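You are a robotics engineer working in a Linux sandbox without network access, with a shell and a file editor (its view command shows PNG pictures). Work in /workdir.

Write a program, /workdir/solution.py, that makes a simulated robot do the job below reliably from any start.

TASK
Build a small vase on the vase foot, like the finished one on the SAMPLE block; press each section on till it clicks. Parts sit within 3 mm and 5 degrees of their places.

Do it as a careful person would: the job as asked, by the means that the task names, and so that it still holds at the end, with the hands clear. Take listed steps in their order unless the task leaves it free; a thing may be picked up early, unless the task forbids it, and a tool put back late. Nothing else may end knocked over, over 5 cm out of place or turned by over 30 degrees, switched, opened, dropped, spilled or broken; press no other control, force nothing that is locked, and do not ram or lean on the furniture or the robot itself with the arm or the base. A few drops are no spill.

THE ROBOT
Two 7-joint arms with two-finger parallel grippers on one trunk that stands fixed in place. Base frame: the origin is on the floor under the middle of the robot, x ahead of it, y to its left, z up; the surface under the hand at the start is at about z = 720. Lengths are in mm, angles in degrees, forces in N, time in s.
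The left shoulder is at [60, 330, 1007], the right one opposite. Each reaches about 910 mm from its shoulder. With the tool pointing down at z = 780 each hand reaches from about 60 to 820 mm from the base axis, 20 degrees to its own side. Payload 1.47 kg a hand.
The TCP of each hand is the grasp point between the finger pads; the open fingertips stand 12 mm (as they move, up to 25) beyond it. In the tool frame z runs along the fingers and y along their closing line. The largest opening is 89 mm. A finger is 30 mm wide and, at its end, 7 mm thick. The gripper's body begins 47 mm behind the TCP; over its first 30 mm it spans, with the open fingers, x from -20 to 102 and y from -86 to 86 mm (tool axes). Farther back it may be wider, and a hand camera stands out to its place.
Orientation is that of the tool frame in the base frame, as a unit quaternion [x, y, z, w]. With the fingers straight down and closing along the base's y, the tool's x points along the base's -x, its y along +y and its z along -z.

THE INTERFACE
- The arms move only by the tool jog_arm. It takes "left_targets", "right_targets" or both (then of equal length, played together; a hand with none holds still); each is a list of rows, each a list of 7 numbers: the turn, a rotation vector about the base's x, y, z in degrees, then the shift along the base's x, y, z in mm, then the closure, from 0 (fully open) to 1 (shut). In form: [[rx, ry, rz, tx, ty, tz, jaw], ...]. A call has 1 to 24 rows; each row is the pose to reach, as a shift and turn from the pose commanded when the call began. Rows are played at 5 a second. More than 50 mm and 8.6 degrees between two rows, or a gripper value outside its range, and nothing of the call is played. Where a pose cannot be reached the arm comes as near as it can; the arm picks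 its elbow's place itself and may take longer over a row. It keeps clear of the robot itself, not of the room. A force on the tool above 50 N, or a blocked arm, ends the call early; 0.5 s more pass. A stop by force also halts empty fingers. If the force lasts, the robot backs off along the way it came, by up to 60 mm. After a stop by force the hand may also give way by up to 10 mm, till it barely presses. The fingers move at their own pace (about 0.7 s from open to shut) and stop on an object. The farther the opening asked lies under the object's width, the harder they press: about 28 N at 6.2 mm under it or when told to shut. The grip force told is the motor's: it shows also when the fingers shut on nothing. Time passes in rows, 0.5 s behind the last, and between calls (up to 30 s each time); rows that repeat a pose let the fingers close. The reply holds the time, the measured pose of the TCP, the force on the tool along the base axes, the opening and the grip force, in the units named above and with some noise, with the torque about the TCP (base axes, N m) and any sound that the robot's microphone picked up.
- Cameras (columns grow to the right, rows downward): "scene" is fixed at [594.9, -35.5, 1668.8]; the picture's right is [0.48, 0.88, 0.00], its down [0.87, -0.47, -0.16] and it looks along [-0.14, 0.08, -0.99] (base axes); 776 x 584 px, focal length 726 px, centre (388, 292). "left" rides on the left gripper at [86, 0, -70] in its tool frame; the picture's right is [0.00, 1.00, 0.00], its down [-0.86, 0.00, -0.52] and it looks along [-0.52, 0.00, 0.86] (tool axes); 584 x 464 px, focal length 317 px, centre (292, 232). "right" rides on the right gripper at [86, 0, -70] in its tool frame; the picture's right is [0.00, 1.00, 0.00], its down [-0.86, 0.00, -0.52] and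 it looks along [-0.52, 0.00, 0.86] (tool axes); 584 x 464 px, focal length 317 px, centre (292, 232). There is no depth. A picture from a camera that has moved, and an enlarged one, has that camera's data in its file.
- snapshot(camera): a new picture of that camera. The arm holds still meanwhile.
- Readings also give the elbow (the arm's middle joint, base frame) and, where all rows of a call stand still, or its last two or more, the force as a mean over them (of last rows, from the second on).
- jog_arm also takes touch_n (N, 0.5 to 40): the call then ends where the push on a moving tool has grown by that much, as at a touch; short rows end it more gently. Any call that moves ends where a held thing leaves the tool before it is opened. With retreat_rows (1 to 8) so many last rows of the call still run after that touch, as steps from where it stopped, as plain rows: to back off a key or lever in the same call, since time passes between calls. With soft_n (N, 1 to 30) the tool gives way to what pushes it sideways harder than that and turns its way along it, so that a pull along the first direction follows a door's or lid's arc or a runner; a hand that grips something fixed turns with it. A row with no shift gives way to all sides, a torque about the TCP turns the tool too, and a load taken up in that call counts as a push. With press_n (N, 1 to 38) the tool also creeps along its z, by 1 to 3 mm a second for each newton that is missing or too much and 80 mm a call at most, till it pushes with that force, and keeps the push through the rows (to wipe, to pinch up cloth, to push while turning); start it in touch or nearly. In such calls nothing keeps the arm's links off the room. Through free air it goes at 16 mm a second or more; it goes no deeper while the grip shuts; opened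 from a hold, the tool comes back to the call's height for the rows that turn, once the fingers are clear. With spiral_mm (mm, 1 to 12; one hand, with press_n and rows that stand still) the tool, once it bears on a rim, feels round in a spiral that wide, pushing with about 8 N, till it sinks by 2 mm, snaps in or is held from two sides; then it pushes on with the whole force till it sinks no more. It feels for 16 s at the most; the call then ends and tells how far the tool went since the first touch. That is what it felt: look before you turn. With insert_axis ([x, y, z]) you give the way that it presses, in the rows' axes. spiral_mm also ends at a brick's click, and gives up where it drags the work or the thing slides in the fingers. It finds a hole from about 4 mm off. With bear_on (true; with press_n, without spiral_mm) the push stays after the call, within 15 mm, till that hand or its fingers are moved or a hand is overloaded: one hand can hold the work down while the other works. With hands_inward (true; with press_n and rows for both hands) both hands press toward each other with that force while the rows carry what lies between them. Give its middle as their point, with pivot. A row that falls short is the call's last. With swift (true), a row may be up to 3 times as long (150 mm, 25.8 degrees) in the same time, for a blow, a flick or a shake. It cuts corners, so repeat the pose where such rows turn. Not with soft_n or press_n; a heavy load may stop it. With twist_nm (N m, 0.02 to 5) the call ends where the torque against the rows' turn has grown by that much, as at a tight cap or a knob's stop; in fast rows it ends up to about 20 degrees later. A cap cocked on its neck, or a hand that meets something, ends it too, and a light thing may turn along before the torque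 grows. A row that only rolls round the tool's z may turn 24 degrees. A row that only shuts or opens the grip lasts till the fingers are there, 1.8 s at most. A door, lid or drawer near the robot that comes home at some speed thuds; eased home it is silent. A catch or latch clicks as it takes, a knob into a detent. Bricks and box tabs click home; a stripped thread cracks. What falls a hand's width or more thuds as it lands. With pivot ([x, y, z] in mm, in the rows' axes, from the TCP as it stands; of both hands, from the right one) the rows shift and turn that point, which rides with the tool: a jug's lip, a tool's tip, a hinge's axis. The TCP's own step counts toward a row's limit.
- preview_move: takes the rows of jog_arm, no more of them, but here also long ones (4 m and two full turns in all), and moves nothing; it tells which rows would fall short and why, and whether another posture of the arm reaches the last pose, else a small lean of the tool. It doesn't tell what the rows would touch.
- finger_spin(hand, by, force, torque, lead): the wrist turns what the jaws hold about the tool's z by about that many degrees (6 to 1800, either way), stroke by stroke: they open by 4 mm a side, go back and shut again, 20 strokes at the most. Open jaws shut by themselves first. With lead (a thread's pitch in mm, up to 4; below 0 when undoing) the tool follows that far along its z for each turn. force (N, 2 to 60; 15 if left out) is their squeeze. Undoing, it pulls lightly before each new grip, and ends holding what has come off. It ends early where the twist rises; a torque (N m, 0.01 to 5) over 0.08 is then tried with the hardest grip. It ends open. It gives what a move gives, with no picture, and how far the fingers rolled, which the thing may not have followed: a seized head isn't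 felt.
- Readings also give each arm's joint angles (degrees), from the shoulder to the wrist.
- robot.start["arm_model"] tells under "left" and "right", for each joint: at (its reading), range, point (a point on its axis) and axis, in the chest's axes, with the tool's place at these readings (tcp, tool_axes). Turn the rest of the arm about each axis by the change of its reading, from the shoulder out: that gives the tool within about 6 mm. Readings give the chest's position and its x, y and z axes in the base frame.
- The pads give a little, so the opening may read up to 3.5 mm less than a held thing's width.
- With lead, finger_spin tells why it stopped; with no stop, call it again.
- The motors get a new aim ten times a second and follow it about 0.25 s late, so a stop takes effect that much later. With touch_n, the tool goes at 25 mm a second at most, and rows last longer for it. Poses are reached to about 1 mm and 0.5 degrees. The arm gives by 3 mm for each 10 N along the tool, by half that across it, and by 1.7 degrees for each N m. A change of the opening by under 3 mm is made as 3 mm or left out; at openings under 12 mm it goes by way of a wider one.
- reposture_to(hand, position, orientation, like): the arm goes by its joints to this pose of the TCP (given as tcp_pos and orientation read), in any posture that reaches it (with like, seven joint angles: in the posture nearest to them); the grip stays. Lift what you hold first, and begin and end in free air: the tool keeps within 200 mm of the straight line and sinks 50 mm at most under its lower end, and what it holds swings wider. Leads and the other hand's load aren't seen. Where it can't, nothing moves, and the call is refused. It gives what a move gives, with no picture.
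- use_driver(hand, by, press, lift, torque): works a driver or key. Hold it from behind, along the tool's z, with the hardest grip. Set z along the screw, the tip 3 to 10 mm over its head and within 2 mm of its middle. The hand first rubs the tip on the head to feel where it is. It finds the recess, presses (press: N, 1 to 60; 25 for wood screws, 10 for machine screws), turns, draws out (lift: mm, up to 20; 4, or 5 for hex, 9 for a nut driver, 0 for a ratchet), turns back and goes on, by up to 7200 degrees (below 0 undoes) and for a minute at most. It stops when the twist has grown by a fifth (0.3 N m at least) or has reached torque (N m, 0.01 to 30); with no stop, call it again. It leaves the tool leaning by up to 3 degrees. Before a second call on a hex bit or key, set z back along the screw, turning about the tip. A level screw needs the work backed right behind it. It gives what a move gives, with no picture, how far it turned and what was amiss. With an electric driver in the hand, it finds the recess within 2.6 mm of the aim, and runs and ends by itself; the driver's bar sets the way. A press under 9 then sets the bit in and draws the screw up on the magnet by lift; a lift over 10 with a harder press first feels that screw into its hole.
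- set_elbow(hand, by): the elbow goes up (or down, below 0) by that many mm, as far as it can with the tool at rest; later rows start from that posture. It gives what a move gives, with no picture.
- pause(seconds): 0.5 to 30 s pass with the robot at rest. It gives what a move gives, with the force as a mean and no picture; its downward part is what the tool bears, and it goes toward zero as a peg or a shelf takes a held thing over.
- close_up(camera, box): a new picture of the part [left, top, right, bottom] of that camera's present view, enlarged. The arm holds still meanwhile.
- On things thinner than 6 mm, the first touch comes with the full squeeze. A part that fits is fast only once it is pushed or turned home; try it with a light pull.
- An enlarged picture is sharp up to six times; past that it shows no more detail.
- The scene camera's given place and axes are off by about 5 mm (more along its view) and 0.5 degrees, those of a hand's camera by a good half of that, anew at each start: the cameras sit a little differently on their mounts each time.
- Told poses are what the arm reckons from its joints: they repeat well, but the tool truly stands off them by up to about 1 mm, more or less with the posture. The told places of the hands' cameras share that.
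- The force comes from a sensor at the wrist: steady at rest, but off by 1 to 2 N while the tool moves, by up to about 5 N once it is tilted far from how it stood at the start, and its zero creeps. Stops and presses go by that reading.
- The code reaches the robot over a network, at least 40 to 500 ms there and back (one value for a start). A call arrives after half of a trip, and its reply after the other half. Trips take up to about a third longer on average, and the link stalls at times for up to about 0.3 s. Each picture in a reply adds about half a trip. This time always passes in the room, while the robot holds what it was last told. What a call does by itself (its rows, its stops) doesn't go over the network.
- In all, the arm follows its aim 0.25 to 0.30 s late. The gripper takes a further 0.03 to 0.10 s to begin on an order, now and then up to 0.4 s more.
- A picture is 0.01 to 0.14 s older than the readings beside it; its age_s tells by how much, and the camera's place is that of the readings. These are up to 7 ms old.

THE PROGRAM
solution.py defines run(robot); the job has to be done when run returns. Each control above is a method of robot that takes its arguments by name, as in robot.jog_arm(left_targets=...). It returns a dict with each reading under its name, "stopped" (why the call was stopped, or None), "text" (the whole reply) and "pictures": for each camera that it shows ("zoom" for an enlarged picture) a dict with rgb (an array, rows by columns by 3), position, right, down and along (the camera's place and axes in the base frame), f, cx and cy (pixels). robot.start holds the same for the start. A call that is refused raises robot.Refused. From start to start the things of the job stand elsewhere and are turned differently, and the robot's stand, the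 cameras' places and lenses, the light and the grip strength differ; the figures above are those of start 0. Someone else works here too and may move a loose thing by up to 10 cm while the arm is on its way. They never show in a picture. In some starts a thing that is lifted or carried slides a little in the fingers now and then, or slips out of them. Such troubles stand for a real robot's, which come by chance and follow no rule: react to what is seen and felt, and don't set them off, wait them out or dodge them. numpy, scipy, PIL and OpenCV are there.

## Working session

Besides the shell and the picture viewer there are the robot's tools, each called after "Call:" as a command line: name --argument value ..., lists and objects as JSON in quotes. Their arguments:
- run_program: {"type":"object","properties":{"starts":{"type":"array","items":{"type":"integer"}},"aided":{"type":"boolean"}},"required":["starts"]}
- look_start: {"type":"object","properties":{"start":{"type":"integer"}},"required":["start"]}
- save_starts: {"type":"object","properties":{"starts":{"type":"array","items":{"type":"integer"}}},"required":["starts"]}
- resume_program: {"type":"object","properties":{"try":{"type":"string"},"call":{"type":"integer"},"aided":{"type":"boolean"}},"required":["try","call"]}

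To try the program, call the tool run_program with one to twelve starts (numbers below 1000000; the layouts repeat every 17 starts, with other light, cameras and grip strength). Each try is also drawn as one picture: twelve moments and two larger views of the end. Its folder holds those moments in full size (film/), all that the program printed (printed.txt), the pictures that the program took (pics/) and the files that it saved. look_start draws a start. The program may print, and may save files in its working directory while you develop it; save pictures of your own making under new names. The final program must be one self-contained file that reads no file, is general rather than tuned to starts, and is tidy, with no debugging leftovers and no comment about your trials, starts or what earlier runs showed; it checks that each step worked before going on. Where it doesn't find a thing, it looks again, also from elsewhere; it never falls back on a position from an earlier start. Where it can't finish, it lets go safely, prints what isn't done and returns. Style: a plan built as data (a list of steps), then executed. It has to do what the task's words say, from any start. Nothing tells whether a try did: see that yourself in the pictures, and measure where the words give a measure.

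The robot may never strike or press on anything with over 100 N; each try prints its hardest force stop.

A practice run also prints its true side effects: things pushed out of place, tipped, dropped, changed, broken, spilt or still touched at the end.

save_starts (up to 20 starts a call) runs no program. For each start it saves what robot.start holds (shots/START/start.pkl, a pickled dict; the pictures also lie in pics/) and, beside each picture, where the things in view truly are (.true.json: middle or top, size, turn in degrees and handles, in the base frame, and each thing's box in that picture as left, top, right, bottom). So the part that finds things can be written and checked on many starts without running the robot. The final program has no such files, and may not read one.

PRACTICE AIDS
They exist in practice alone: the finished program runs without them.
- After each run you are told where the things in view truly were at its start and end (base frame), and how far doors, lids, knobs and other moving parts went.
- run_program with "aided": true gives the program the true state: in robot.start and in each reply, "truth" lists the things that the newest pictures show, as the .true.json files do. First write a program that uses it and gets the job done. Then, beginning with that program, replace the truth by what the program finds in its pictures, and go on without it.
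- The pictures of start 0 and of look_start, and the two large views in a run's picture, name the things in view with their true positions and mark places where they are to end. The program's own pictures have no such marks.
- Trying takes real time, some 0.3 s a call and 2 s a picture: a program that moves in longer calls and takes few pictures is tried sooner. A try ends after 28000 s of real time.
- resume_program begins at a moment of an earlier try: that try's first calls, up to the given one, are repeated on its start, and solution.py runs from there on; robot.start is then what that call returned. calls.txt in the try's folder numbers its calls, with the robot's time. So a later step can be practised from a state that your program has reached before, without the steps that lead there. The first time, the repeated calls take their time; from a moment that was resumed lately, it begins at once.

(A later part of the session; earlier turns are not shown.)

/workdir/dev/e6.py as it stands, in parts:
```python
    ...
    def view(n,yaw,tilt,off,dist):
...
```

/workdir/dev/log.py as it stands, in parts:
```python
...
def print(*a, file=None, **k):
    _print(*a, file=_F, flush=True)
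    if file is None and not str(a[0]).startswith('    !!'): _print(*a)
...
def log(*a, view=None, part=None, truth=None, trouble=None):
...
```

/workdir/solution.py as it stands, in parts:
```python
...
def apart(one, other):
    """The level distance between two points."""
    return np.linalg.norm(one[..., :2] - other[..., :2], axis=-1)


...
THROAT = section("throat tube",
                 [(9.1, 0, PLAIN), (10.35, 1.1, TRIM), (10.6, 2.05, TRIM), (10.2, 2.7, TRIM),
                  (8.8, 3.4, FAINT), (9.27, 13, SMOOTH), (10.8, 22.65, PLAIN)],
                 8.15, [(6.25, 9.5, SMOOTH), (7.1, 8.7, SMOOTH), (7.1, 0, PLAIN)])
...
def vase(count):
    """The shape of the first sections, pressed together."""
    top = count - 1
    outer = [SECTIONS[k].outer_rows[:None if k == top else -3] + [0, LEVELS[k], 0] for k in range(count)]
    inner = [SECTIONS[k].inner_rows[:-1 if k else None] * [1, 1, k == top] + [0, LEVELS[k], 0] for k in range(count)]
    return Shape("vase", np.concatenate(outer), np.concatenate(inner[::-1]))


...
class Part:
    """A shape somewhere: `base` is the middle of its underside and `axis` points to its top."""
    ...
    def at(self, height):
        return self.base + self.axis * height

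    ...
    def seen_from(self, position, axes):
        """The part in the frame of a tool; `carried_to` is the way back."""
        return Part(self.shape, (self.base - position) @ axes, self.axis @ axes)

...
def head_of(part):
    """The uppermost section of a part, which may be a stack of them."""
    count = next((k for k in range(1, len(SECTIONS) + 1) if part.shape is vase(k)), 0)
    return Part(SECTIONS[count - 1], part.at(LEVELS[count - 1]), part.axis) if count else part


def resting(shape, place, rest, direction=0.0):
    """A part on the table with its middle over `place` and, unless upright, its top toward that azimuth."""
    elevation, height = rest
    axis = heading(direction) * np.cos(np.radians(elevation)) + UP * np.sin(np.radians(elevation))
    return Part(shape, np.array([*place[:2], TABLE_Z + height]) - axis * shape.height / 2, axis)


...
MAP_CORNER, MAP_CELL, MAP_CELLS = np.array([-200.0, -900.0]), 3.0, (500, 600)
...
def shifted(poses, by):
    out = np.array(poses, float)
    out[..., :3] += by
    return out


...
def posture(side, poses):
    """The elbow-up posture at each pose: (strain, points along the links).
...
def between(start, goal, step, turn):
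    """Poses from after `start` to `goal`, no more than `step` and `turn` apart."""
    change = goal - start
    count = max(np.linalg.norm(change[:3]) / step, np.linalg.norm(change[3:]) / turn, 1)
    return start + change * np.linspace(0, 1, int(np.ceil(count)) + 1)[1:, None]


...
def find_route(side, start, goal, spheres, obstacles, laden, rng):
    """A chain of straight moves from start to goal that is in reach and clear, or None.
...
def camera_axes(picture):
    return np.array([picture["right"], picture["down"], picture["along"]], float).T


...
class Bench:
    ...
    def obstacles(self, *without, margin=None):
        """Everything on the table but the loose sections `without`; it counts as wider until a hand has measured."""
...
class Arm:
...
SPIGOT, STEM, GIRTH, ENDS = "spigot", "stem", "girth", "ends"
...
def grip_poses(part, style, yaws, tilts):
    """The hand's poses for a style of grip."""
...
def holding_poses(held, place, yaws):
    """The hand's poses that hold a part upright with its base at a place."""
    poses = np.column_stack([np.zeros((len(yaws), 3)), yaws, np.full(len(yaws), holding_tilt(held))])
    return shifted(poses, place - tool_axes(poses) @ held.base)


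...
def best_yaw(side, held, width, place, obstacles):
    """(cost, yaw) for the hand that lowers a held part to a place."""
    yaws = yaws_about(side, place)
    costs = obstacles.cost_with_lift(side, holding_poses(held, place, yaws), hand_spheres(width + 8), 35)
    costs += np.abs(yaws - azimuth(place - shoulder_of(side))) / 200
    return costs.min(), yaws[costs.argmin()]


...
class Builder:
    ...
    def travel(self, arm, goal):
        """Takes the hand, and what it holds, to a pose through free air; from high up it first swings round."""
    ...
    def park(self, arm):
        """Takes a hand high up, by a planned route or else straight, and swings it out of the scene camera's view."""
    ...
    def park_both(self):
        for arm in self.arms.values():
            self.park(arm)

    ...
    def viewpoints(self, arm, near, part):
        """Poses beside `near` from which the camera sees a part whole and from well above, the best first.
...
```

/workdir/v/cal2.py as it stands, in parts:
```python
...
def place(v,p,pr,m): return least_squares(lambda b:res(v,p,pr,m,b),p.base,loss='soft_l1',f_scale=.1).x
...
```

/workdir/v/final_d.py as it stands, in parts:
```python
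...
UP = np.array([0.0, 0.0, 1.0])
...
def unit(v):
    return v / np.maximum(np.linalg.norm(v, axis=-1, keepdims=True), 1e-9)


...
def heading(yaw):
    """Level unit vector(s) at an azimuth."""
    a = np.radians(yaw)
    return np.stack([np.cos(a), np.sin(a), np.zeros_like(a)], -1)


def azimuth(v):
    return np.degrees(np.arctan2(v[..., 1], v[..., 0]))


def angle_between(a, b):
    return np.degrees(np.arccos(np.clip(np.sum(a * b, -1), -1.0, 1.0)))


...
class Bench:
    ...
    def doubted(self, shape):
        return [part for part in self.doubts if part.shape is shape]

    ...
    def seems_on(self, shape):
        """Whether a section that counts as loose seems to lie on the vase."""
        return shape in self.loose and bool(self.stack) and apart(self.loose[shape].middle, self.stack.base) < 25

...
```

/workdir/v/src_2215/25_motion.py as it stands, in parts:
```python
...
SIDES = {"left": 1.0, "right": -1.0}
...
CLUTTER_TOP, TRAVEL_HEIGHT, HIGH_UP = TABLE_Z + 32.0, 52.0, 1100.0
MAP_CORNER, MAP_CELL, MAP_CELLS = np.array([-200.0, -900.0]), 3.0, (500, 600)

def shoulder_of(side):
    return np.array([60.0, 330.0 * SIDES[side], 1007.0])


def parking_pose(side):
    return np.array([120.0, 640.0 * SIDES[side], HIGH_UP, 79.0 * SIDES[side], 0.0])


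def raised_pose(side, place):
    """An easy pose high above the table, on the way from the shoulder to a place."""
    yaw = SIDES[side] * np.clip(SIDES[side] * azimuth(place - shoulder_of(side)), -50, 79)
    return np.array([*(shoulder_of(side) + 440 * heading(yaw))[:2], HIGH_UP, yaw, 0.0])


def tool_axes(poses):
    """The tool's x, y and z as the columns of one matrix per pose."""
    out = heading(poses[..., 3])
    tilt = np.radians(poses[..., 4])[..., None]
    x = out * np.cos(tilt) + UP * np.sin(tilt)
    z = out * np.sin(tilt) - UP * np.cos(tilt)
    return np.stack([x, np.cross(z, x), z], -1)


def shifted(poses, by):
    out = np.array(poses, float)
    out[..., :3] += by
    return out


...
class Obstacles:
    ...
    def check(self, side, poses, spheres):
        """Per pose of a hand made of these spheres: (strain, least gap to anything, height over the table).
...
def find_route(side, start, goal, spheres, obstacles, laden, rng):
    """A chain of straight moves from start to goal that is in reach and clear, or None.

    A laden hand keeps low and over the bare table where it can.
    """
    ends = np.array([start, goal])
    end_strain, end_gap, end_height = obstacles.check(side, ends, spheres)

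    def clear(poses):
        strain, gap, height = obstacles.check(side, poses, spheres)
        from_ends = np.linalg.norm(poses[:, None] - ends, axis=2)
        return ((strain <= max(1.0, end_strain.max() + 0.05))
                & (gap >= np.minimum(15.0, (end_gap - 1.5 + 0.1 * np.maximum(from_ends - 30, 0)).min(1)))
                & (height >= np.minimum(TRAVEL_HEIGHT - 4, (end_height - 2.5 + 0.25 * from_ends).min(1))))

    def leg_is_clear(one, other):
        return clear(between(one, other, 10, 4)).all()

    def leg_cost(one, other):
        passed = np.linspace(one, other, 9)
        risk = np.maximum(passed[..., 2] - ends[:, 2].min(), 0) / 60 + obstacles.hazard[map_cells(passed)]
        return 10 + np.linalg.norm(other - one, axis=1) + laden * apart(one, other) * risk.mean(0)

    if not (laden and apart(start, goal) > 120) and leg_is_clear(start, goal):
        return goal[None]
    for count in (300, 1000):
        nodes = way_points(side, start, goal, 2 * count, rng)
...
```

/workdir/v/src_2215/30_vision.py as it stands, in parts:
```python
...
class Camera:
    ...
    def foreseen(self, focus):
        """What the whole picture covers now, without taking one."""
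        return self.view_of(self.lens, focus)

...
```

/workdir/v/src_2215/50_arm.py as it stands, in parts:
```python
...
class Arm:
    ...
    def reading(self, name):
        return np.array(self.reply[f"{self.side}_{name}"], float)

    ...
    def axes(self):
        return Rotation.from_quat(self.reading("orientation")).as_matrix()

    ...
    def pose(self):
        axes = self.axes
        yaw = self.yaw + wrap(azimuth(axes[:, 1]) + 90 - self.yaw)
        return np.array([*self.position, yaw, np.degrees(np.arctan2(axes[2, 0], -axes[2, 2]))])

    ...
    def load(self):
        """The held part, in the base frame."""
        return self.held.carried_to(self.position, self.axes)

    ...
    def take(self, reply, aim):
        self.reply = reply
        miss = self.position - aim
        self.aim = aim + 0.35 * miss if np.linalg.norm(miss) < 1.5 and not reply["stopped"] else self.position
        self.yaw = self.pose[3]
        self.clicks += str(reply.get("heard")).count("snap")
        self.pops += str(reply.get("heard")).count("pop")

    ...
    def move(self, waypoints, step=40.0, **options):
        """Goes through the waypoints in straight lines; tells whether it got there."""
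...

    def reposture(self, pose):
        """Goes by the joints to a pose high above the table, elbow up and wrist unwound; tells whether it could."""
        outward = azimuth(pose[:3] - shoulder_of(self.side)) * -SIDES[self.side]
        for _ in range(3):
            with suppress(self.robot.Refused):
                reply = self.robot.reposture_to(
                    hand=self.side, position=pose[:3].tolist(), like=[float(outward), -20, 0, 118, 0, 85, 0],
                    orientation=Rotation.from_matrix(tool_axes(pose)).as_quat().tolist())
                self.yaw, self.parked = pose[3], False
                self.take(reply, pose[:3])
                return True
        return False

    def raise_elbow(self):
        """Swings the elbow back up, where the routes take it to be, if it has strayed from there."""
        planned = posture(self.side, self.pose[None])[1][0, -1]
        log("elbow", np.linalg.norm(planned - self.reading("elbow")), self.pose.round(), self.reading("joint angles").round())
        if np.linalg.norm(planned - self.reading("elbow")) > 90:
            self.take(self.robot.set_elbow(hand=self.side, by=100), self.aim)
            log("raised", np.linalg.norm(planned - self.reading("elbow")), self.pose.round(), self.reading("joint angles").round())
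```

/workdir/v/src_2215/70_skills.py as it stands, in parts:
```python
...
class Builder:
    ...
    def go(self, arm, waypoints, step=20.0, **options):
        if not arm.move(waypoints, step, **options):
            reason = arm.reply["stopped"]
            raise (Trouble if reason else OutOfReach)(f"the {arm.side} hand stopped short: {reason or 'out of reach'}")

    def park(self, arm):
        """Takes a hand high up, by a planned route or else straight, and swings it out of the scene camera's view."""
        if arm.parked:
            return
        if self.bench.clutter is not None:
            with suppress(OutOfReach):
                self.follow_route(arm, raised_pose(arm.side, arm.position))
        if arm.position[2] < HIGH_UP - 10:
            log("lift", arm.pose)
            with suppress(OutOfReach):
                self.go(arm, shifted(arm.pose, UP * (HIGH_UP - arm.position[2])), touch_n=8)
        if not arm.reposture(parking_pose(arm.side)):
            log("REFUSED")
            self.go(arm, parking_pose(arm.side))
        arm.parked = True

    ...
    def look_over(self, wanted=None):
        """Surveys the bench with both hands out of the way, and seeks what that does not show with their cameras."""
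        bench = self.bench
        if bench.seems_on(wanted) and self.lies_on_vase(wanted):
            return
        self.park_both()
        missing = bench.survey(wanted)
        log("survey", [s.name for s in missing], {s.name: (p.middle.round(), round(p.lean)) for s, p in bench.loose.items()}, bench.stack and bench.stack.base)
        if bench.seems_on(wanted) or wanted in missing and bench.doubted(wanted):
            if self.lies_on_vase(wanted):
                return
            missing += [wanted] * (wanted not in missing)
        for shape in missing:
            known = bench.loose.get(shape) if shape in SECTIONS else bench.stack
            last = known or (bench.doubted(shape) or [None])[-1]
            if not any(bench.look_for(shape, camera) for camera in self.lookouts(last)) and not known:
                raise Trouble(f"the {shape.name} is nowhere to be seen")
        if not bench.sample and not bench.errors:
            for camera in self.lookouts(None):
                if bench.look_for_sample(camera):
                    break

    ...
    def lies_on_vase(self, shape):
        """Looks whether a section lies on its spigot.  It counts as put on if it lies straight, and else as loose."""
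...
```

```bash
cd /workdir; cp v/final_d.py solution.py; python3 - <<'E'
import re
p='src/25_motion.py'; s=open(p).read()
old=s[s.index('def parking_pose(side):'):s.index('def tool_axes(poses):')]
new='''def raised_pose(side, place):
    """An easy pose high above the table, on the way from the shoulder to a place."""
    yaw = SIDES[side] * np.clip(SIDES[side] * azimuth(place - shoulder_of(side)), -50, 79)
    return np.array([*(shoulder_of(side) + 440 * heading(yaw))[:2], HIGH_UP, yaw, 0.0])


def parking_pose(side, view):
    """High up beside the shoulder, or else ahead of it if the hand would there be in the middle of a view."""
    beside = np.array([120.0, 640.0 * SIDES[side], HIGH_UP, 79.0 * SIDES[side], 0.0])
    ahead = raised_pose(side, shoulder_of(side) + heading(0.0))
    return max(beside, ahead, key=lambda pose: min(
        angle_between(unit(pose[:3] + UP * 100 - view.eye), view.axes[:, 2]), 22))


def easy_joints(side, place):
    """Joint angles that hold the hand high on the way to a place, with the elbow up and the wrist unwound."""
    return np.array([-SIDES[side] * azimuth(place[:3] - shoulder_of(side)), -20, 0, 118, 0, 85, 0])


'''
s=s.replace(old,new); open(p,'w').write(s)

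p='src/50_arm.py'; s=open(p).read()
old=s[s.index('    def reposture(self, pose):'):s.index('    def raise_elbow(self):')]
new='''    def tool_at(self, joints):
        """The tool's (position, axes) at these joint angles."""
        model, turn, shift = self.robot.start["arm_model"][self.side], Rotation.identity(), np.zeros(3)
        for axis, point, angle in zip(np.array(model["axis"]), np.array(model["point"]), joints - model["at"]):
            joint = Rotation.from_rotvec(unit(axis) * angle, degrees=True)
            turn, shift = turn * joint, shift + turn.apply(point - joint.apply(point))
        position = self.robot.start["chest position"] + shift + turn.apply(model["tcp"])
        return position, turn.apply(model["tool_axes"]).T

    def swing_to(self, position, axes, joints):
        """Goes by the joints to a pose, in the posture most like `joints`; tells whether it could."""
        for _ in range(3):
            with suppress(self.robot.Refused):
                self.take(self.robot.reposture_to(hand=self.side, position=position.tolist(), like=joints.tolist(),
                                                  orientation=Rotation.from_matrix(axes).as_quat().tolist()), position)
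                self.parked = False
                return True
        return False

    def reposture(self, pose):
        """Swings to a pose high above the table, elbow up and wrist unwound; tells whether it could.

        Where that is too wide a swing, a hand that is high enough first unwinds on the spot, bit by bit.
        """
        goal = pose[:3], tool_axes(pose), easy_joints(self.side, pose)
        arrived = self.swing_to(*goal)
        if not arrived and self.position[2] > HIGH_UP - 10:
            log("UNWIND", self.pose, self.reading("joint angles"))
            for joints in np.linspace(self.reading("joint angles"), easy_joints(self.side, self.position), 5)[1:]:
                self.swing_to(*self.tool_at(joints), joints)
            arrived = self.swing_to(*goal)
        self.yaw = pose[3] if arrived else self.yaw
        return arrived

'''
s=s.replace(old,new); open(p,'w').write(s)

p='src/70_skills.py'; s=open(p).read()
s=s.replace('''        if not arm.reposture(parking_pose(arm.side)):
            log("REFUSED")
            self.go(arm, parking_pose(arm.side))
''','''        pose = parking_pose(arm.side, self.bench.scene.foreseen(UP))
        if not arm.reposture(pose):
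            log("REFUSED")
            self.go(arm, pose)
''')
s=s.replace('''        if bench.seems_on(wanted) or wanted in missing and bench.doubted(wanted):
            if self.lies_on_vase(wanted):
                return
''','''        if bench.seems_on(wanted) or len(bench.doubted(wanted)) > (0 if wanted in missing else 2):
            if self.lies_on_vase(wanted):
                return
''')
open(p,'w').write(s)
E
grep -n "class Camera" -A45 src/30_vision.py; python3 - <<'E'
import pickle
d=pickle.load(open('/workdir/shots/4/start.pkl','rb'))
print([k for k in d]); print(d['chest position'], d['chest axes']); m=d['arm_model']['left']
for k in m: print(k, m[k])
for i in range(17):
    d=pickle.load(open(f'/workdir/shots/{i}/start.pkl','rb')); print(d['chest position'], d['chest axes'][0])
E
```

```text
280:class Camera:
281-    """A camera that stands fixed."""
282-
283-    def __init__(self, robot, name):
284-        self.robot, self.name = robot, name
285-        self.lens = robot.start["pictures"][name]
286-
287-    def view_of(self, picture, focus):
288-        return View(picture, np.array(picture["position"], float), camera_axes(picture), focus)
289-
290-    def foreseen(self, focus):
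291-        """What the whole picture covers now, without taking one."""
292-        return self.view_of(self.lens, focus)
293-
294-    def overview(self):
295-        picture = self.robot.snapshot(camera=self.name)["pictures"][self.name]
296-        return self.view_of(picture, self.foreseen(UP).cast(np.array([picture["cx"], picture["cy"]]), TABLE_Z * UP))
297-
298-    def close_up(self, focus, span):
299-        """An enlarged picture, about `span` mm high around a point."""
300-        whole = self.foreseen(focus)
301-        half = whole.size * np.clip(span * whole.scale / whole.size[1], 1 / 6, 1) / 2
302-        middle = np.clip(whole.project(focus), half, whole.size - half)
303-        box = np.round([*(middle - half), *(middle + half)]).astype(int).tolist()
304-        return self.view_of(self.robot.close_up(camera=self.name, box=box)["pictures"]["zoom"], focus)
305-
306-
307-def camera_axes(picture):
308-    return np.array([picture["right"], picture["down"], picture["along"]], float).T
309-
310-
['stopped', 'text', 'time_s', 'left_tcp_pos', 'left_orientation', 'left_wrist_force', 'left_torque', 'left_gripper_width', 'left_finger_force', 'left_joint angles', 'left_elbow', 'right_tcp_pos', 'right_orientation', 'right_wrist_force', 'right_torque', 'right_gripper_width', 'right_finger_force', 'right_joint angles', 'right_elbow', 'chest position', 'chest axes', 'pictures', 'arm_model']
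[0.1, -0.1, 1006.8] [[1.0, 0.0002, 0.0], [-0.0002, 1.0, 0.0], [0.0, 0.0, 1.0]]
at [72.44, -25.05, -41.26, 117.73, -16.47, 81.96, -143.7]
range [[-175.0, 175.0], [-116.0, 118.0], [-175.0, 175.0], [-3.0, 181.0], [-175.0, 175.0], [-95.0, 178.0], [-175.0, 175.0]]
point [[60.0, 330.0, 0.0], [60.0, 330.0, 0.0], [22.6, 448.3, 265.4], [66.4, 424.6, 282.2], [360.9, 235.2, 307.9], [360.9, 235.2, 307.9], [422.3, 190.3, 210.9]]
axis [[0.0, 0.0, -1.0], [0.9534, 0.3016, 0.0], [0.1277, -0.4036, -0.906], [0.5365, 0.7964, -0.2792], [-0.7978, 0.5865, 0.1399], [0.5925, 0.8056, 0.0015], [-0.001, -0.0012, 1.0]]
slides [False, False, False, False, False, False, False]
tcp [422.4, 190.5, 61.1]
tool_axes [[-1.0, 0.0007, -0.001], [0.0007, 1.0, 0.0012], [0.001, 0.0012, -1.0]]
[0.1, -0.0, 1006.9] [1.0, 0.0002, 0.0]
[-0.0, -0.1, 1007.1] [1.0, -0.0002, 0.0]
[0.0, -0.1, 1007.0] [1.0, 0.0002, 0.0]
[0.0, 0.0, 1006.9] [1.0, 0.0, 0.0]
[0.1, -0.1, 1006.8] [1.0, 0.0002, 0.0]
[0.2, 0.1, 1006.9] [1.0, 0.0002, 0.0]
[0.0, 0.2, 1006.8] [1.0, 0.0002, 0.0]
[-0.0, -0.0, 1007.1] [1.0, 0.0, 0.0]
[0.0, 0.1, 1007.0] [1.0, 0.0002, 0.0]
[-0.1, 0.0, 1007.0] [1.0, 0.0002, 0.0]
[0.0, 0.2, 1007.0] [1.0, 0.0, 0.0]
[-0.1, -0.2, 1007.0] [1.0, 0.0002, 0.0]
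[-0.2, -0.1, 1007.0] [1.0, 0.0, 0.0]
[0.0, -0.2, 1007.0] [1.0, 0.0002, 0.0]
[0.0, 0.0, 1007.0] [1.0, 0.0002, 0.0]
[0.0, 0.1, 1007.1] [1.0, 0.0002, 0.0]
[-0.0, 0.0, 1007.1] [1.0, -0.0002, 0.0]
```

```bash
cd /workdir; python3 - <<'E'
p='src/70_skills.py'; s=open(p).read()
old=s[s.index('        if bench.seems_on(wanted) or len(bench.doubted(wanted)) > (0'):s.index('        for shape in missing:')]
new='''        unsure = len(bench.doubted(wanted)) > 2
        if bench.seems_on(wanted) or wanted in missing and bench.doubted(wanted):
            if self.lies_on_vase(wanted):
                return
            unsure = True
        missing += [wanted] * (unsure and wanted not in missing)
'''
s=s.replace(old,new); open(p,'w').write(s)
E
python3 dev/final.py; cat > dev/x15.py <<'E'
import sys, pickle, json, glob, re, importlib.util, types
import numpy as np
spec = importlib.util.spec_from_file_location('S', '/workdir/solution.py'); S = importlib.util.module_from_spec(spec); sys.modules['S'] = S; spec.loader.exec_module(S)
globals().update({k: v for k, v in vars(S).items() if not k.startswith('__')})
np.set_printoptions(precision=0, suppress=True, linewidth=170)
d = pickle.load(open('shots/4/start.pkl', 'rb')); robot = types.SimpleNamespace(start=d)
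for f in sorted(glob.glob('runs/*_start*/pics/000_scene.json')):
    p = json.load(open(f)); v = types.SimpleNamespace(eye=np.array(p['position']), axes=camera_axes(p))
    for side in SIDES:
        if parking_pose(side, v)[0] > 130: print(f, side, parking_pose(side, v))
rng = np.random.default_rng(0)
for side in SIDES:
    arm = Arm(robot, side); P, A = arm.tool_at(arm.reading('joint angles')); print(P - arm.position, np.abs(A - arm.axes).max().round(4))
    lo, hi = np.array(d['arm_model'][side]['range']).T
    for b in (-40, 0, 79):
        pose = raised_pose(side, shoulder_of(side) + heading(b * SIDES[side] * 1.0)); e = easy_joints(side, pose)
        print(side, b, 'easy', arm.tool_at(e)[0] - pose[:3], np.abs(arm.tool_at(e)[1] - tool_axes(pose)).max().round(2))
        n = 0
        while n < 7:
            q0 = e + rng.normal(0, [30, 15, 45, 15, 1, 1, 1]); q0[4:] = rng.choice([-150, 150]), -70, rng.choice([-150, 150])
            q0 = np.clip(q0, lo + 1, hi - 1)
            r = least_squares(lambda q: np.r_[arm.tool_at(q)[0] - pose[:3], 100 * (arm.tool_at(q)[1] - tool_axes(pose)).ravel()], q0, bounds=(lo, hi))
            if r.cost > 1: continue
            n += 1
            path = np.array([arm.tool_at(q)[0] for q in np.linspace(r.x, e, 41)])
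            dev = max(np.linalg.norm(np.cross(path[k:k + 11] - path[k], unit(path[k + 10] - path[k])), axis=1).max() for k in range(0, 40, 10))
            print('  ', r.x, 'min z', path[:, 2].min().round(), 'max out', apart(path, shoulder_of(side)).max().round(), 'far', np.linalg.norm(path - path[0], axis=1).max().round(), 'dev', dev.round())
E
timeout 300 python3 dev/x15.py
```

```text
2184 lines
runs/050_start173/pics/000_scene.json left [ 500.  330. 1100.    0.    0.]
[ 0.  0. -0.] 0.0014
left -40 easy [-60.  50. -21.] 0.05
   [  31.   28.   16.   59.  173.  -95. -175.] min z 1079.0 max out 664.0 far 344.0 dev 42.0
   [  31.   28.   16.   59.  172.  -95. -175.] min z 1079.0 max out 665.0 far 344.0 dev 42.0
   [  31.   28.   16.   59.  173.  -95. -175.] min z 1079.0 max out 664.0 far 344.0 dev 42.0
   [  31.   28.   17.   59.  172.  -95. -175.] min z 1079.0 max out 665.0 far 344.0 dev 42.0
   [  49.   28.  -16.   59. -173.  -95.  175.] min z 1079.0 max out 664.0 far 344.0 dev 42.0
   [  53.   28.  -24.   59. -169.  -95.  172.] min z 1079.0 max out 667.0 far 343.0 dev 41.0
   [  31.   28.   16.   59.  173.  -95. -175.] min z 1079.0 max out 664.0 far 344.0 dev 42.0
left 0 easy [-78.  -0. -21.] 0.05
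   [  -9.   28.   16.   59.  172.  -95. -175.] min z 1079.0 max out 665.0 far 344.0 dev 42.0
   [  -9.   28.   16.   59.  173.  -95. -175.] min z 1079.0 max out 664.0 far 344.0 dev 42.0
   [  -9.   28.   17.   59.  172.  -95. -175.] min z 1079.0 max out 665.0 far 344.0 dev 42.0
   [  14.   29.  -27.   59. -167.  -95.  171.] min z 1079.0 max out 667.0 far 342.0 dev 41.0
   [  -9.   28.   17.   59.  172.  -95. -175.] min z 1079.0 max out 665.0 far 344.0 dev 42.0
   [   9.   28.  -16.   59. -173.  -95.  175.] min z 1079.0 max out 664.0 far 344.0 dev 42.0
   [  -9.   28.   17.   59.  172.  -95. -175.] min z 1079.0 max out 665.0 far 344.0 dev 42.0
left 79 easy [-15. -77. -21.] 0.05
   [ -65.   29.  -26.   59. -168.  -95.  172.] min z 1079.0 max out 667.0 far 342.0 dev 41.0
   [ -65.   29.  -26.   59. -168.  -95.  172.] min z 1079.0 max out 667.0 far 342.0 dev 41.0
   [ -70.   28.  -16.   59. -173.  -95.  175.] min z 1079.0 max out 664.0 far 344.0 dev 42.0
   [ -69.   28.  -19.   59. -171.  -95.  174.] min z 1079.0 max out 665.0 far 344.0 dev 42.0
   [ -70.   28.  -16.   59. -172.  -95.  175.] min z 1079.0 max out 664.0 far 344.0 dev 42.0
   [ -88.   28.   16.   59.  173.  -95. -175.] min z 1079.0 max out 664.0 far 344.0 dev 42.0
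   [ -65.   29.  -26.   59. -168.  -95.  172.] min z 1079.0 max out 667.0 far 342.0 dev 41.0
[ 0. -0.  0.] 0.0015
right -40 easy [-60. -50. -21.] 0.05
   [  28.   28.   22.   59.  170.  -95. -173.] min z 1079.0 max out 666.0 far 343.0 dev 42.0
   [  49.   28.  -16.   59. -173.  -95.  175.] min z 1079.0 max out 664.0 far 344.0 dev 42.0
   [  31.   28.   18.   59.  172.  -95. -174.] min z 1079.0 max out 665.0 far 344.0 dev 42.0
   [  31.   28.   16.   59.  173.  -95. -175.] min z 1079.0 max out 664.0 far 344.0 dev 42.0
   [  49.   28.  -16.   59. -173.  -95.  175.] min z 1079.0 max out 664.0 far 344.0 dev 42.0
   [  26.   29.   26.   59.  168.  -95. -172.] min z 1079.0 max out 667.0 far 342.0 dev 41.0
   [  49.   28.  -16.   59. -172.  -95.  175.] min z 1079.0 max out 664.0 far 344.0 dev 42.0
right 0 easy [-78.  -0. -21.] 0.05
   [   9.   28.  -16.   59. -173.  -95.  175.] min z 1079.0 max out 664.0 far 344.0 dev 42.0
   [  -9.   28.   16.   59.  173.  -95. -175.] min z 1079.0 max out 664.0 far 344.0 dev 42.0
   [  10.   28.  -18.   59. -172.  -95.  174.] min z 1079.0 max out 665.0 far 344.0 dev 42.0
   [  -9.   28.   16.   59.  173.  -95. -175.] min z 1079.0 max out 664.0 far 344.0 dev 42.0
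   [  14.   29.  -27.   59. -168.  -95.  172.] min z 1079.0 max out 667.0 far 342.0 dev 41.0
   [ -14.   29.   26.   59.  168.  -95. -172.] min z 1079.0 max out 667.0 far 342.0 dev 41.0
   [ -14.   29.   27.   59.  168.  -95. -172.] min z 1079.0 max out 667.0 far 342.0 dev 41.0
right 79 easy [-15.  76. -21.] 0.05
   [ -70.   28.  -16.   59. -173.  -95.  175.] min z 1079.0 max out 664.0 far 344.0 dev 42.0
   [ -93.   29.   27.   59.  168.  -95. -172.] min z 1079.0 max out 667.0 far 342.0 dev 41.0
   [ -88.   28.   16.   59.  173.  -95. -175.] min z 1079.0 max out 665.0 far 344.0 dev 42.0
   [ -65.   29.  -27.   59. -168.  -95.  172.] min z 1079.0 max out 667.0 far 342.0 dev 41.0
   [ -88.   28.   17.   59.  172.  -95. -175.] min z 1079.0 max out 665.0 far 344.0 dev 42.0
   [ -68.   28.  -21.   59. -170.  -95.  173.] min z 1079.0 max out 666.0 far 343.0 dev 42.0
   [ -89.   28.   18.   59.  172.  -95. -174.] min z 1079.0 max out 665.0 far 344.0 dev 42.0
```

```bash
cd /workdir; python3 - <<'E'
p='src/50_arm.py'; s=open(p).read()
old=s[s.index('        Where that is too wide a swing'):s.index('        self.yaw = pose[3] if arrived')]
new='''        Where that is too wide a swing, the arm first unwinds on the spot, bit by bit, if the hand keeps high for that.
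        """
        goal = pose[:3], tool_axes(pose), easy_joints(self.side, pose)
        arrived = self.swing_to(*goal)
        stages = np.linspace(self.reading("joint angles"), easy_joints(self.side, self.position), 5)
        if not arrived and min(self.tool_at(joints)[0][2] for joints in stages) > HIGH_UP - 80:
            log("UNWIND", self.pose, self.reading("joint angles"))
            for joints in stages[1:]:
                self.swing_to(*self.tool_at(joints), joints)
            arrived = self.swing_to(*goal)
'''
s=s.replace(old,new); open(p,'w').write(s)
E
cat > dev/probe.py <<'E'

def run(robot):
    class Spy(_Spy):
        def reposture_to(s, **kw):
            try: return s.r.reposture_to(**kw)
            except s.r.Refused as e:
                print('   refused', np.round(kw['position']), str(e)[:300]); raise
    _R[0] = robot = Spy(robot)
    b = Builder(robot); arm = b.arms['left']; bench = b.bench
    def show(tag):
        s, l = posture('left', arm.pose[None])
        print(tag, arm.pose.round(), 'q', arm.reading('joint angles').round(), 'elbow off', np.linalg.norm(arm.reading('elbow') - l[0, -1]).round(), 'strain', s, 't', arm.reply['time_s'])
    b.park_both()
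    bench.built = 7; bench.stack = Part(vase(7), np.array([756, -33, 720.])); bench.sample = Part(vase(9), np.array([714, -191, 748.]))
    bench.clutter = np.full(MAP_CELLS, 100.); bench.errors = [(np.zeros(3), np.zeros(3))]
    bench.places = [np.array([x, y, 730.]) for x, y in ((757, -33), (492, -58), (678, 86), (482, -200), (561, 9), (467, -333), (638, -74), (542, -144), (586, -193), (714, -191))]
    part = resting(THROAT, np.array([542, -144, 730.]), min(THROAT.rests, key=lambda r: abs(r[0])), -162.)
    pose = grip_poses(part, SPIGOT, np.array([-162.]), np.array([0.]))[0]
    arm.asked_opening = 10
    b.travel(arm, shifted(pose, UP * 70)); show('over')
    arm.held = part.seen_from(pose[:3], tool_axes(pose)); arm.grip_width = arm.opening; arm.taken_at = shifted(pose, UP * 70)
    seat = bench.stack.at(bench.stack.shape.seat)
    yaw = best_yaw('left', arm.held, arm.opening, seat, bench.obstacles()); print('yaw', yaw)
    over = holding_poses(arm.held, bench.stack.top + UP * 12, [17.7])[0]
    view = b.viewpoints(arm, over, head_of(bench.stack))[0]; print('over', over, 'view', view)
    route = find_route('left', arm.pose, view, arm.spheres, bench.obstacles(), True, b.rng)
    for w in route:
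        for p in between(arm.pose, w, 1000, 40):
            ok = arm.move(p, 25); show(f'  way {ok}')
    arm.raise_elbow(); show('view')
    ok = arm.move(over, 25); show(f'over {ok}')
    arm.held = None
    with suppress(Trouble): b.park(arm)
    show('parked')
    for sign in (1, -1):
        b.travel(arm, raised_pose('left', seat))
        for joints in np.linspace(arm.reading('joint angles'), [30, 28, 16 * sign, 70, 160 * sign, -60, -160 * sign], 5)[1:]:
            arm.swing_to(*arm.tool_at(joints), joints)
        show('flipped')
        arm.yaw = 0
        with suppress(Trouble): b.park(arm)
        show('parked')
E
cat src/*.py dev/log.py dev/probe.py > solution.py; python3 - <<'E'
import sys, pickle, types, importlib.util, numpy as np
spec = importlib.util.spec_from_file_location('S', '/workdir/solution.py'); S = importlib.util.module_from_spec(spec); sys.modules['S'] = S; spec.loader.exec_module(S)
globals().update({k: v for k, v in vars(S).items() if not k.startswith('__') and k!='print'})
d = pickle.load(open('shots/4/start.pkl', 'rb')); arm = Arm(types.SimpleNamespace(start=d),'left')
for sign in (1,-1):
    print(arm.tool_at(np.array([30, 28, 16 * sign, 70, 160 * sign, -60, -160 * sign])))
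E
```

```text
(array([ 521.78,    5.03, 1025.23]), array([[ 0.78, -0.47,  0.41],
       [-0.45, -0.88, -0.15],
       [ 0.43, -0.07, -0.9 ]]))
(array([ 572.17,   92.1 , 1025.26]), array([[ 0.78, -0.52,  0.33],
       [-0.45, -0.85, -0.28],
       [ 0.43,  0.07, -0.9 ]]))
```

```bash
cd /workdir; python3 - <<'E'
p='dev/probe.py'; s=open(p).read()
s=s.replace("        show('flipped')\n        arm.yaw = 0\n","        arm.yaw = 0; level = arm.pose; arm.swing_to(level[:3], tool_axes(level), joints)\n        show('flipped')\n")
open(p,'w').write(s)
E
cat src/*.py dev/log.py dev/probe.py > solution.py
```

```text
(no output)
```

Call:
run_program --starts '[174]'

```text
start 174: the program ran to its end; ended at 90 s after 37 calls; force stops 0; side effects: none; picture: runs/052_start174/film.png
truly, at the start (base frame, mm): vase foot middle [757.0, -33.0, 737.0], turned 9.0 degrees; lower belly cup middle [492.0, -58.0, 736.0], turned -94.0 degrees; belly ring middle [678.0, 86.0, 736.0], turned -113.0 degrees; shoulder ring middle [482.0, -200.0, 736.0], turned 47.0 degrees; neck cone middle [561.0, 9.0, 740.0], turned 38.0 degrees; neck collar middle [467.0, -333.0, 733.0], turned -33.0 degrees; neck bead middle [638.0, -74.0, 733.0], turned -166.0 degrees; throat tube middle [542.0, -144.0, 730.0], turned 96.0 degrees; fluted mouth middle [586.0, -193.0, 734.0], turned -58.0 degrees; small sample vase middle [714.0, -191.0, 857.0], turned -135.0 degrees; sample block middle [714.0, -191.0, 734.0], turned -135.0 degrees
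truly, at the end (base frame, mm): vase foot middle [757.0, -33.0, 737.0], turned 9.0 degrees; lower belly cup middle [492.0, -58.0, 736.0], turned -94.0 degrees; belly ring middle [678.0, 86.0, 736.0], turned -113.0 degrees; shoulder ring middle [482.0, -200.0, 736.0], turned 47.0 degrees; neck cone middle [561.0, 9.0, 740.0], turned 38.0 degrees; neck collar middle [467.0, -333.0, 733.0], turned -33.0 degrees; neck bead middle [638.0, -74.0, 733.0], turned -166.0 degrees; throat tube middle [542.0, -144.0, 730.0], turned 96.0 degrees; fluted mouth middle [586.0, -193.0, 734.0], turned -58.0 degrees
over [ 518. -152.  816. -162.    0.] q [  40.   48.    9.   72.   -8.   61. -112.] elbow off 18.0 strain [0.28] t 22.0
yaw (np.float64(2.665527443959603), np.float64(-72.54437083141748))
over [741.72 -37.56 946.6   17.7   85.71] view [643.98  12.9  956.6   17.7   85.71]
  way True [ 536. -129.  818. -138.   13.] q [  33.   49.   11.   70.    5.   63. -100.] elbow off 22.0 strain [0.2] t 24.1
  way True [ 554. -107.  818. -114.   27.] q [ 23.  44.  15.  83.  20.  50. -93.] elbow off 32.0 strain [0.16] t 25.7
  way True [571. -85. 818. -91.  39.] q [ 15.  39.  21.  99.  44.  31. -97.] elbow off 48.0 strain [0.2] t 27.3
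  way True [576. -76. 820. -62.  38.] q [ 22.  34.  20. 108.  55.   7. -80.] elbow off 46.0 strain [0.86] t 29.1
  way True [582. -66. 823. -33.  37.] q [ 55.  35. -12. 111.  53.  -2. -40.] elbow off 77.0 strain [0.72] t 30.9
  way True [587. -57. 825.  -5.  36.] q [ 90.  53. -54. 107.  48.  16.  11.] elbow off 187.0 strain [0.58] t 32.7
  way True [612. -29. 826.   7.  60.] q [101.  78. -65. 110.  54.   3.  33.] elbow off 282.0 strain [0.55] t 34.3
  way True [637.  -2. 828.  18.  85.] q [106. 118. -83. 104.  44.  19.  75.] elbow off 364.0 strain [0.63] t 35.9
  way True [644.  14. 956.  18.  86.] q [105.  99. -86. 112.  32.  11.  68.] elbow off 353.0 strain [0.62] t 37.9
view [644.  13. 956.  17.  86.] q [103.  79. -84. 112. -35.  12. 118.] elbow off 280.0 strain [0.62] t 39.7
over True [742. -38. 946.  18.  86.] q [ 82.  80. -76.  81. -30.  22. 110.] elbow off 184.0 strain [0.6] t 41.5
parked [ 120.  640. 1100.   79.    0.] q [-77. -31.  -2. 124.  -1.  87.   1.] elbow off 6.0 strain [0.23] t 49.2
flipped [ 521.    5. 1025.  -28.   25.] q [  23.   28.   24.   71.  160.  -59. -160.] elbow off 143.0 strain [0.] t 61.9
parked [ 120.  640. 1100.   79.    0.] q [-76. -31.  -2. 124.  -1.  87.   1.] elbow off 6.0 strain [0.23] t 70.5
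flipped [ 572.   92. 1025.  -32.   25.] q [  36.   28.  -22.   71. -162.  -59.  161.] elbow off 144.0 strain [0.] t 81.7
parked [ 120.  640. 1100.   79.    0.] q [-76. -31.  -2. 124.  -1.  87.   1.] elbow off 7.0 strain [0.24] t 89.9
```

```bash
cd /workdir; cp v/final_d.py solution.py; python3 - <<'E'
from PIL import Image
ims=[Image.open(f'/workdir/runs/050_start174/film/{n}.png').convert('RGB') for n in ('08_576s','09_680s','10_798s','11_895s')]
w,h=ims[0].size; print(w,h)
m=Image.new('RGB',(w*2,h*2))
for k,i in enumerate(ims): m.paste(i,(w*(k%2),h*(k//2)))
m.thumbnail((1500,1200)); m.save('/workdir/m.jpg',quality=85)
E
for r in runs/042_* runs/043_* runs/050_*; do echo -n "$(basename $r):$(grep -c set_elbow $r/calls.txt) "; done; grep -h "raised" runs/0[2-4]*/log.txt | cut -c1-150 | head -40
```

```text
640 400
042_start145:4 042_start146:2 042_start147:3 042_start148:4 042_start149:3 042_start150:2 042_start151:9 042_start152:1 042_start153:3 042_start154:3 042_start155:2 042_start156:13 043_start157:3 043_start158:2 043_start159:3 043_start160:3 043_start161:2 043_start162:2 043_start163:1 043_start164:4 043_start165:3 043_start166:5 043_start167:0 043_start168:5 050_start169:1 050_start170:2 050_start171:3 050_start172:2 050_start173:4 050_start174:3 050_start175:5 050_start176:5 050_start177:2 050_start178:2 050_start179:4 050_start180:1 [431s c228] raised 51.19 [342.  38. 932.  -0.  28.] [ 27. -22.  27. 150. -23.  35.  70.]
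[447s c235] raised 21.83 [390. 108. 940. -75.  50.] [  29.  -25.   -9.  157.   71.   38. -111.]
[55s c28] raised 69.44 [314. 127. 808. 106.  28.] [ 18.  22.  40. 132.  30.  15. -80.]
[395s c242] raised 49.45 [345.  36. 932.   0.  28.] [ 27. -21.  27. 149. -24.  35.  71.]
[410s c249] raised 71.66 [391. 107. 941. -75.  50.] [  50.  -28.  -28.  158.   63.   29. -106.]
[59s c29] raised 50.77 [ 591. -273.  808.   51.   28.] [-27.  21.  30. 128.  37.  18. -84.]
[216s c112] raised 50.33 [ 367. -209.  808.  -16.   28.] [ 84.  33. -22. 109. -26.  24.  74.]
[232s c120] raised 152.44 [ 433. -154.  816.  -92.   50.] [  -4.   46.   58.  118.   58.    4. -115.]
[598s c323] raised 20.35 [688. -92. 823. -10.  56.] [ 42.  49.  -9.  83. -98.  17. 119.]
[65s c35] raised 62.49 [349. -15. 816. -91.  50.] [ -21.   15.   61.  145.   98.   27. -147.]
[520s c310] raised 25.29 [510. -78. 986.  51.  87.] [ 74.  56. -15.  64. -63. 106. 120.]
[159s c97] raised 42.62 [352. 121. 808.  11.  28.] [ -7. -11.  48. 160. -56.  17. 104.]
[459s c293] raised 53.87 [368. 223. 955. 125.  92.] [  20.   42.   24.   98.   83.   77. -136.]
[168s c109] raised 31.71 [ 264. -169.  808.  -23.   28.] [ 90.  21. -20. 127. -45.  20.  90.]
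[513s c339] raised 57.84 [ 477. -101.  956.   18.   87.] [ 92.  35. -28. 106. -79.  74. 137.]
[61s c33] raised 59.14 [ 512. -138.  817.  -17.   50.] [ 76.  18. -45. 138. -96.  26. 143.]
[445s c282] raised 21.65 [475. -88. 985.  47.  91.] [ 77.  53. -12.  71. -68. 108. 124.]
[69s c33] raised 249.18 [275.  76. 816.  22.  50.] [154.  50. -69. 153.  20.  -9.  58.]
[113s c58] raised 69.31 [357. -31. 807.  91.  28.] [ 142.  -14. -101.  150.   43.   13.  -93.]
[118s c61] raised 117.08 [357.  34. 791. 141.  -0.] [ 176.  -29. -124.  126.  -37.   43.  -64.]
[122s c64] raised 79.01 [399.   0. 868. 141.   0.] [ 162.  -18. -115.  124.  -22.   50.  -81.]
[129s c67] raised 259.07 [286.  15. 816.  16.  50.] [155.  48. -60. 153.  74. -10.  15.]
[599s c320] raised 150.78 [373. 404. 800. -23.  44.] [  89.  -19. -148.  169.  -73.  -36.  -13.]
[603s c323] raised 126.74 [428. 382. 789. -23.  44.] [ 123.  -22. -164.  164.  -57.  -41.  -10.]
[615s c330] raised 171.5 [ 348.  268.  926. -100.   44.] [ 127.  -17. -145.  126. -148.  -66.   43.]
[619s c334] raised 174.65 [ 338.  208.  917. -100.   44.] [ 129.  -14. -139.  132. -142.  -60.   45.]
[630s c342] raised 173.31 [ 348.  266.  928. -100.   43.] [ 124.  -17. -140.  126. -149.  -65.   46.]
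[633s c346] raised 174.4 [ 337.  208.  917. -100.   44.] [ 128.  -14. -138.  133. -142.  -59.   45.]
[644s c354] raised 174.05 [ 347.  267.  928. -100.   43.] [ 123.  -17. -139.  126. -150.  -65.   46.]
[647s c358] raised 174.18 [ 337.  208.  917. -100.   44.] [ 127.  -14. -137.  133. -143.  -59.   45.]
[658s c366] raised 173.09 [ 348.  267.  927. -100.   43.] [ 122.  -17. -138.  126. -150.  -65.   45.]
[661s c370] raised 176.71 [ 337.  208.  917. -100.   44.] [ 127.  -15. -136.  132. -143.  -59.   46.]
[864s c462] raised 1.58 [340. 116. 802.  49.  56.] [ 64.  16.   1. 138. -54.  69. 155.]
[55s c28] raised 64.03 [ 484. -201.  792.  107.   -0.] [  63.   18.  -45.  134.   22.   35. -106.]
[501s c283] raised 63.27 [685. -40. 958.   8.  50.] [ 62.  36. -34.  92. -39.  26.  79.]
[545s c301] raised 55.66 [656.  32. 957. -72.  86.] [ -13.   34.   27.  106.  100.   58. -143.]
[494s c278] raised 25.63 [500. -78. 987.  50.  87.] [ 76.  53. -15.  68. -64. 105. 121.]
[55s c28] raised 60.8 [ 400. -151.  807.  -11.   28.] [ 85.  30. -28. 117. -26.  20.  75.]
[70s c36] raised 177.29 [458. -91. 816. -86.  50.] [ -18.   47.   66.  125.   59.   -1. -118.]
[62s c33] raised 64.68 [463.  44. 816. -75.  50.] [ -20.   19.   47.  137.   98.   25. -143.]
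```

View /workdir/m.jpg

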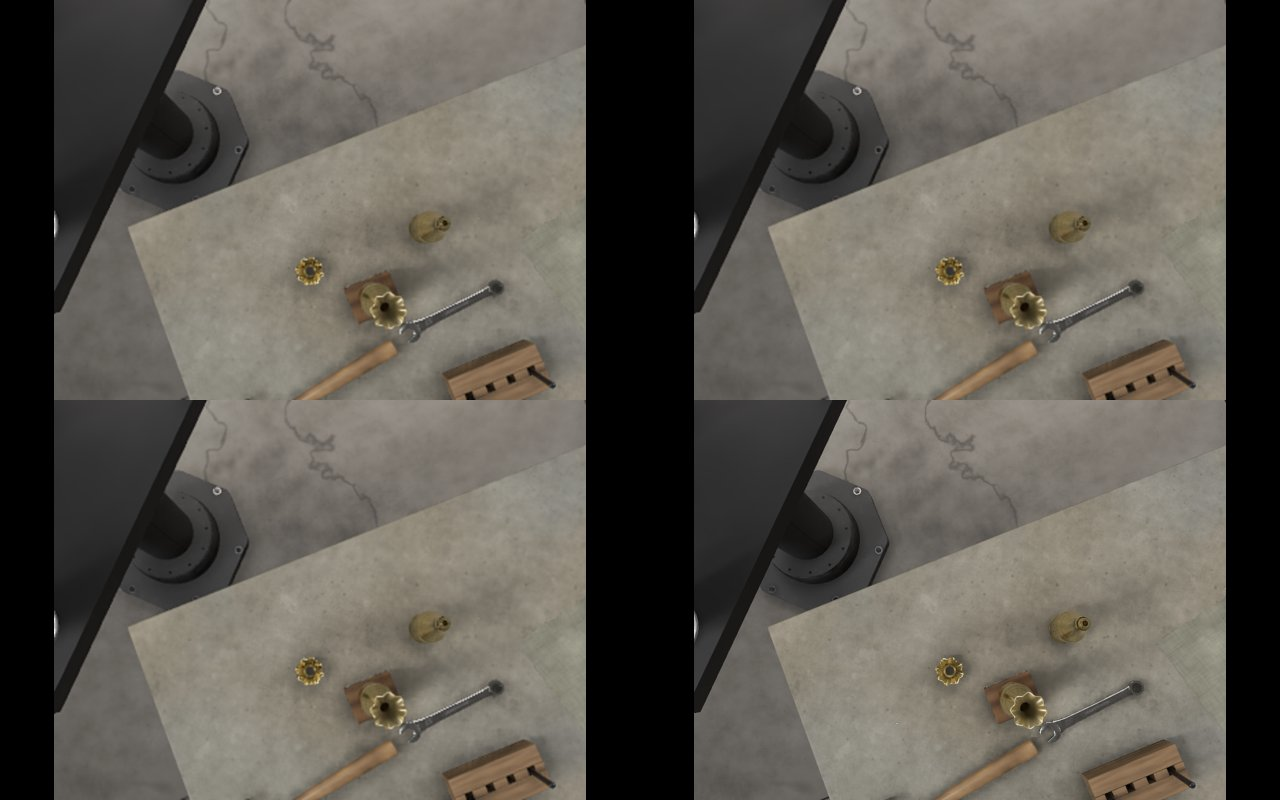

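```bash
cd /workdir; grep -l find_route dev/*.py; for f in $(grep -l find_route dev/x*.py); do echo "== $f"; head -70 $f | cut -c1-220; done | head -150; nproc
```

```text
dev/e6.py
dev/m.py
dev/probe.py
2
```

```bash
cd /workdir; python3 - <<'E'
p='src/25_motion.py'; s=open(p).read()
s=s.replace('''    A laden hand keeps low and over the bare table where it can.
    """
    ends = np.array([start, goal])
    end_strain, end_gap, end_height = obstacles.check(side, ends, spheres)
''','''    Where it can, the hand keeps to easy poses, and a laden one keeps low and over the bare table.
    """
    ends = np.array([start, goal])
    end_strain, end_gap, end_height = obstacles.check(side, ends, spheres)

    def excess_strain(poses):
        strain = posture(side, poses.reshape(-1, 5))[0].reshape(poses.shape[:-1])
        return np.maximum(strain - max(EASY_STRAIN, end_strain.max() + 0.05), 0).max(0)
''')
s=s.replace('''        return 10 + np.linalg.norm(other - one, axis=1) + laden * apart(one, other) * risk.mean(0)

    if not (laden and apart(start, goal) > 120) and leg_is_clear(start, goal):
        return goal[None]
''','''        return (10 + np.linalg.norm(other - one, axis=1) + laden * apart(one, other) * risk.mean(0)
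                + STRAIN_COST * excess_strain(passed))

    easy = not excess_strain(between(start, goal, 10, 4)) and not (laden and apart(start, goal) > 120)
    if easy and leg_is_clear(start, goal):
        return goal[None]
''')
s=s.replace('''MAP_CORNER, MAP_CELL''','''EASY_STRAIN, STRAIN_COST = 0.5, 1000.0
MAP_CORNER, MAP_CELL''',1)
open(p,'w').write(s)
E
python3 dev/final.py; ls shots/4; python3 -c "
import json;d=json.load(open('/workdir/shots/4/pics/000_scene.true.json'));print(str(d)[:700])"; sed -n 1,60p src/20_shapes.py | grep -n "Shape(\|class \|def "; grep -n "def resting" -A8 src/20_shapes.py
```

```text
2192 lines
pics
start.pkl
{'time_s': 0.0, 'things': [{'name': 'vase foot', 'centre': [757.0, -33.0, 737.0], 'size': [55.0, 55.0, 34.0], 'yaw': 9.0, 'tilt': 0, 'foot_top_z': [720.0, 754.0], 'box': [288, 188, 326, 224]}, {'name': 'lower belly cup', 'centre': [492.0, -58.0, 736.0], 'size': [55.0, 55.0, 31.0], 'yaw': -94.0, 'tilt': 0, 'foot_top_z': [720.0, 751.0], 'box': [345, 348, 385, 387]}, {'name': 'belly ring', 'centre': [678.0, 86.0, 736.0], 'size': [59.0, 59.0, 32.0], 'yaw': -113.0, 'tilt': 0, 'foot_top_z': [720.0, 752.0], 'box': [216, 249, 259, 291]}, {'name': 'shoulder ring', 'centre': [482.0, -200.0, 736.0], 'size': [58.0, 58.0, 32.0], 'yaw': 47.0, 'tilt': 0, 'foot_top_z': [720.0, 752.0], 'box': [445, 333, 485,
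9:class Shape:
16:    def __init__(self, name, outer, inner):
34:    def bearing_outline(self):
40:    def rests(self):
51:    def poise(self, elevation):
55:    def settles_to(self, elevation):
60:    def hides(self, points, eye):
210:def resting(shape, place, rest, direction=0.0):
211-    """A part on the table with its middle over `place` and, unless upright, its top toward that azimuth."""
212-    elevation, height = rest
213-    axis = heading(direction) * np.cos(np.radians(elevation)) + UP * np.sin(np.radians(elevation))
214-    return Part(shape, np.array([*place[:2], TABLE_Z + height]) - axis * shape.height / 2, axis)
215-
216-
217-def cocked(part, lean):
218-    """The ways in which an upright part can hang on the rim of its spigot, leaning by that much."""
```

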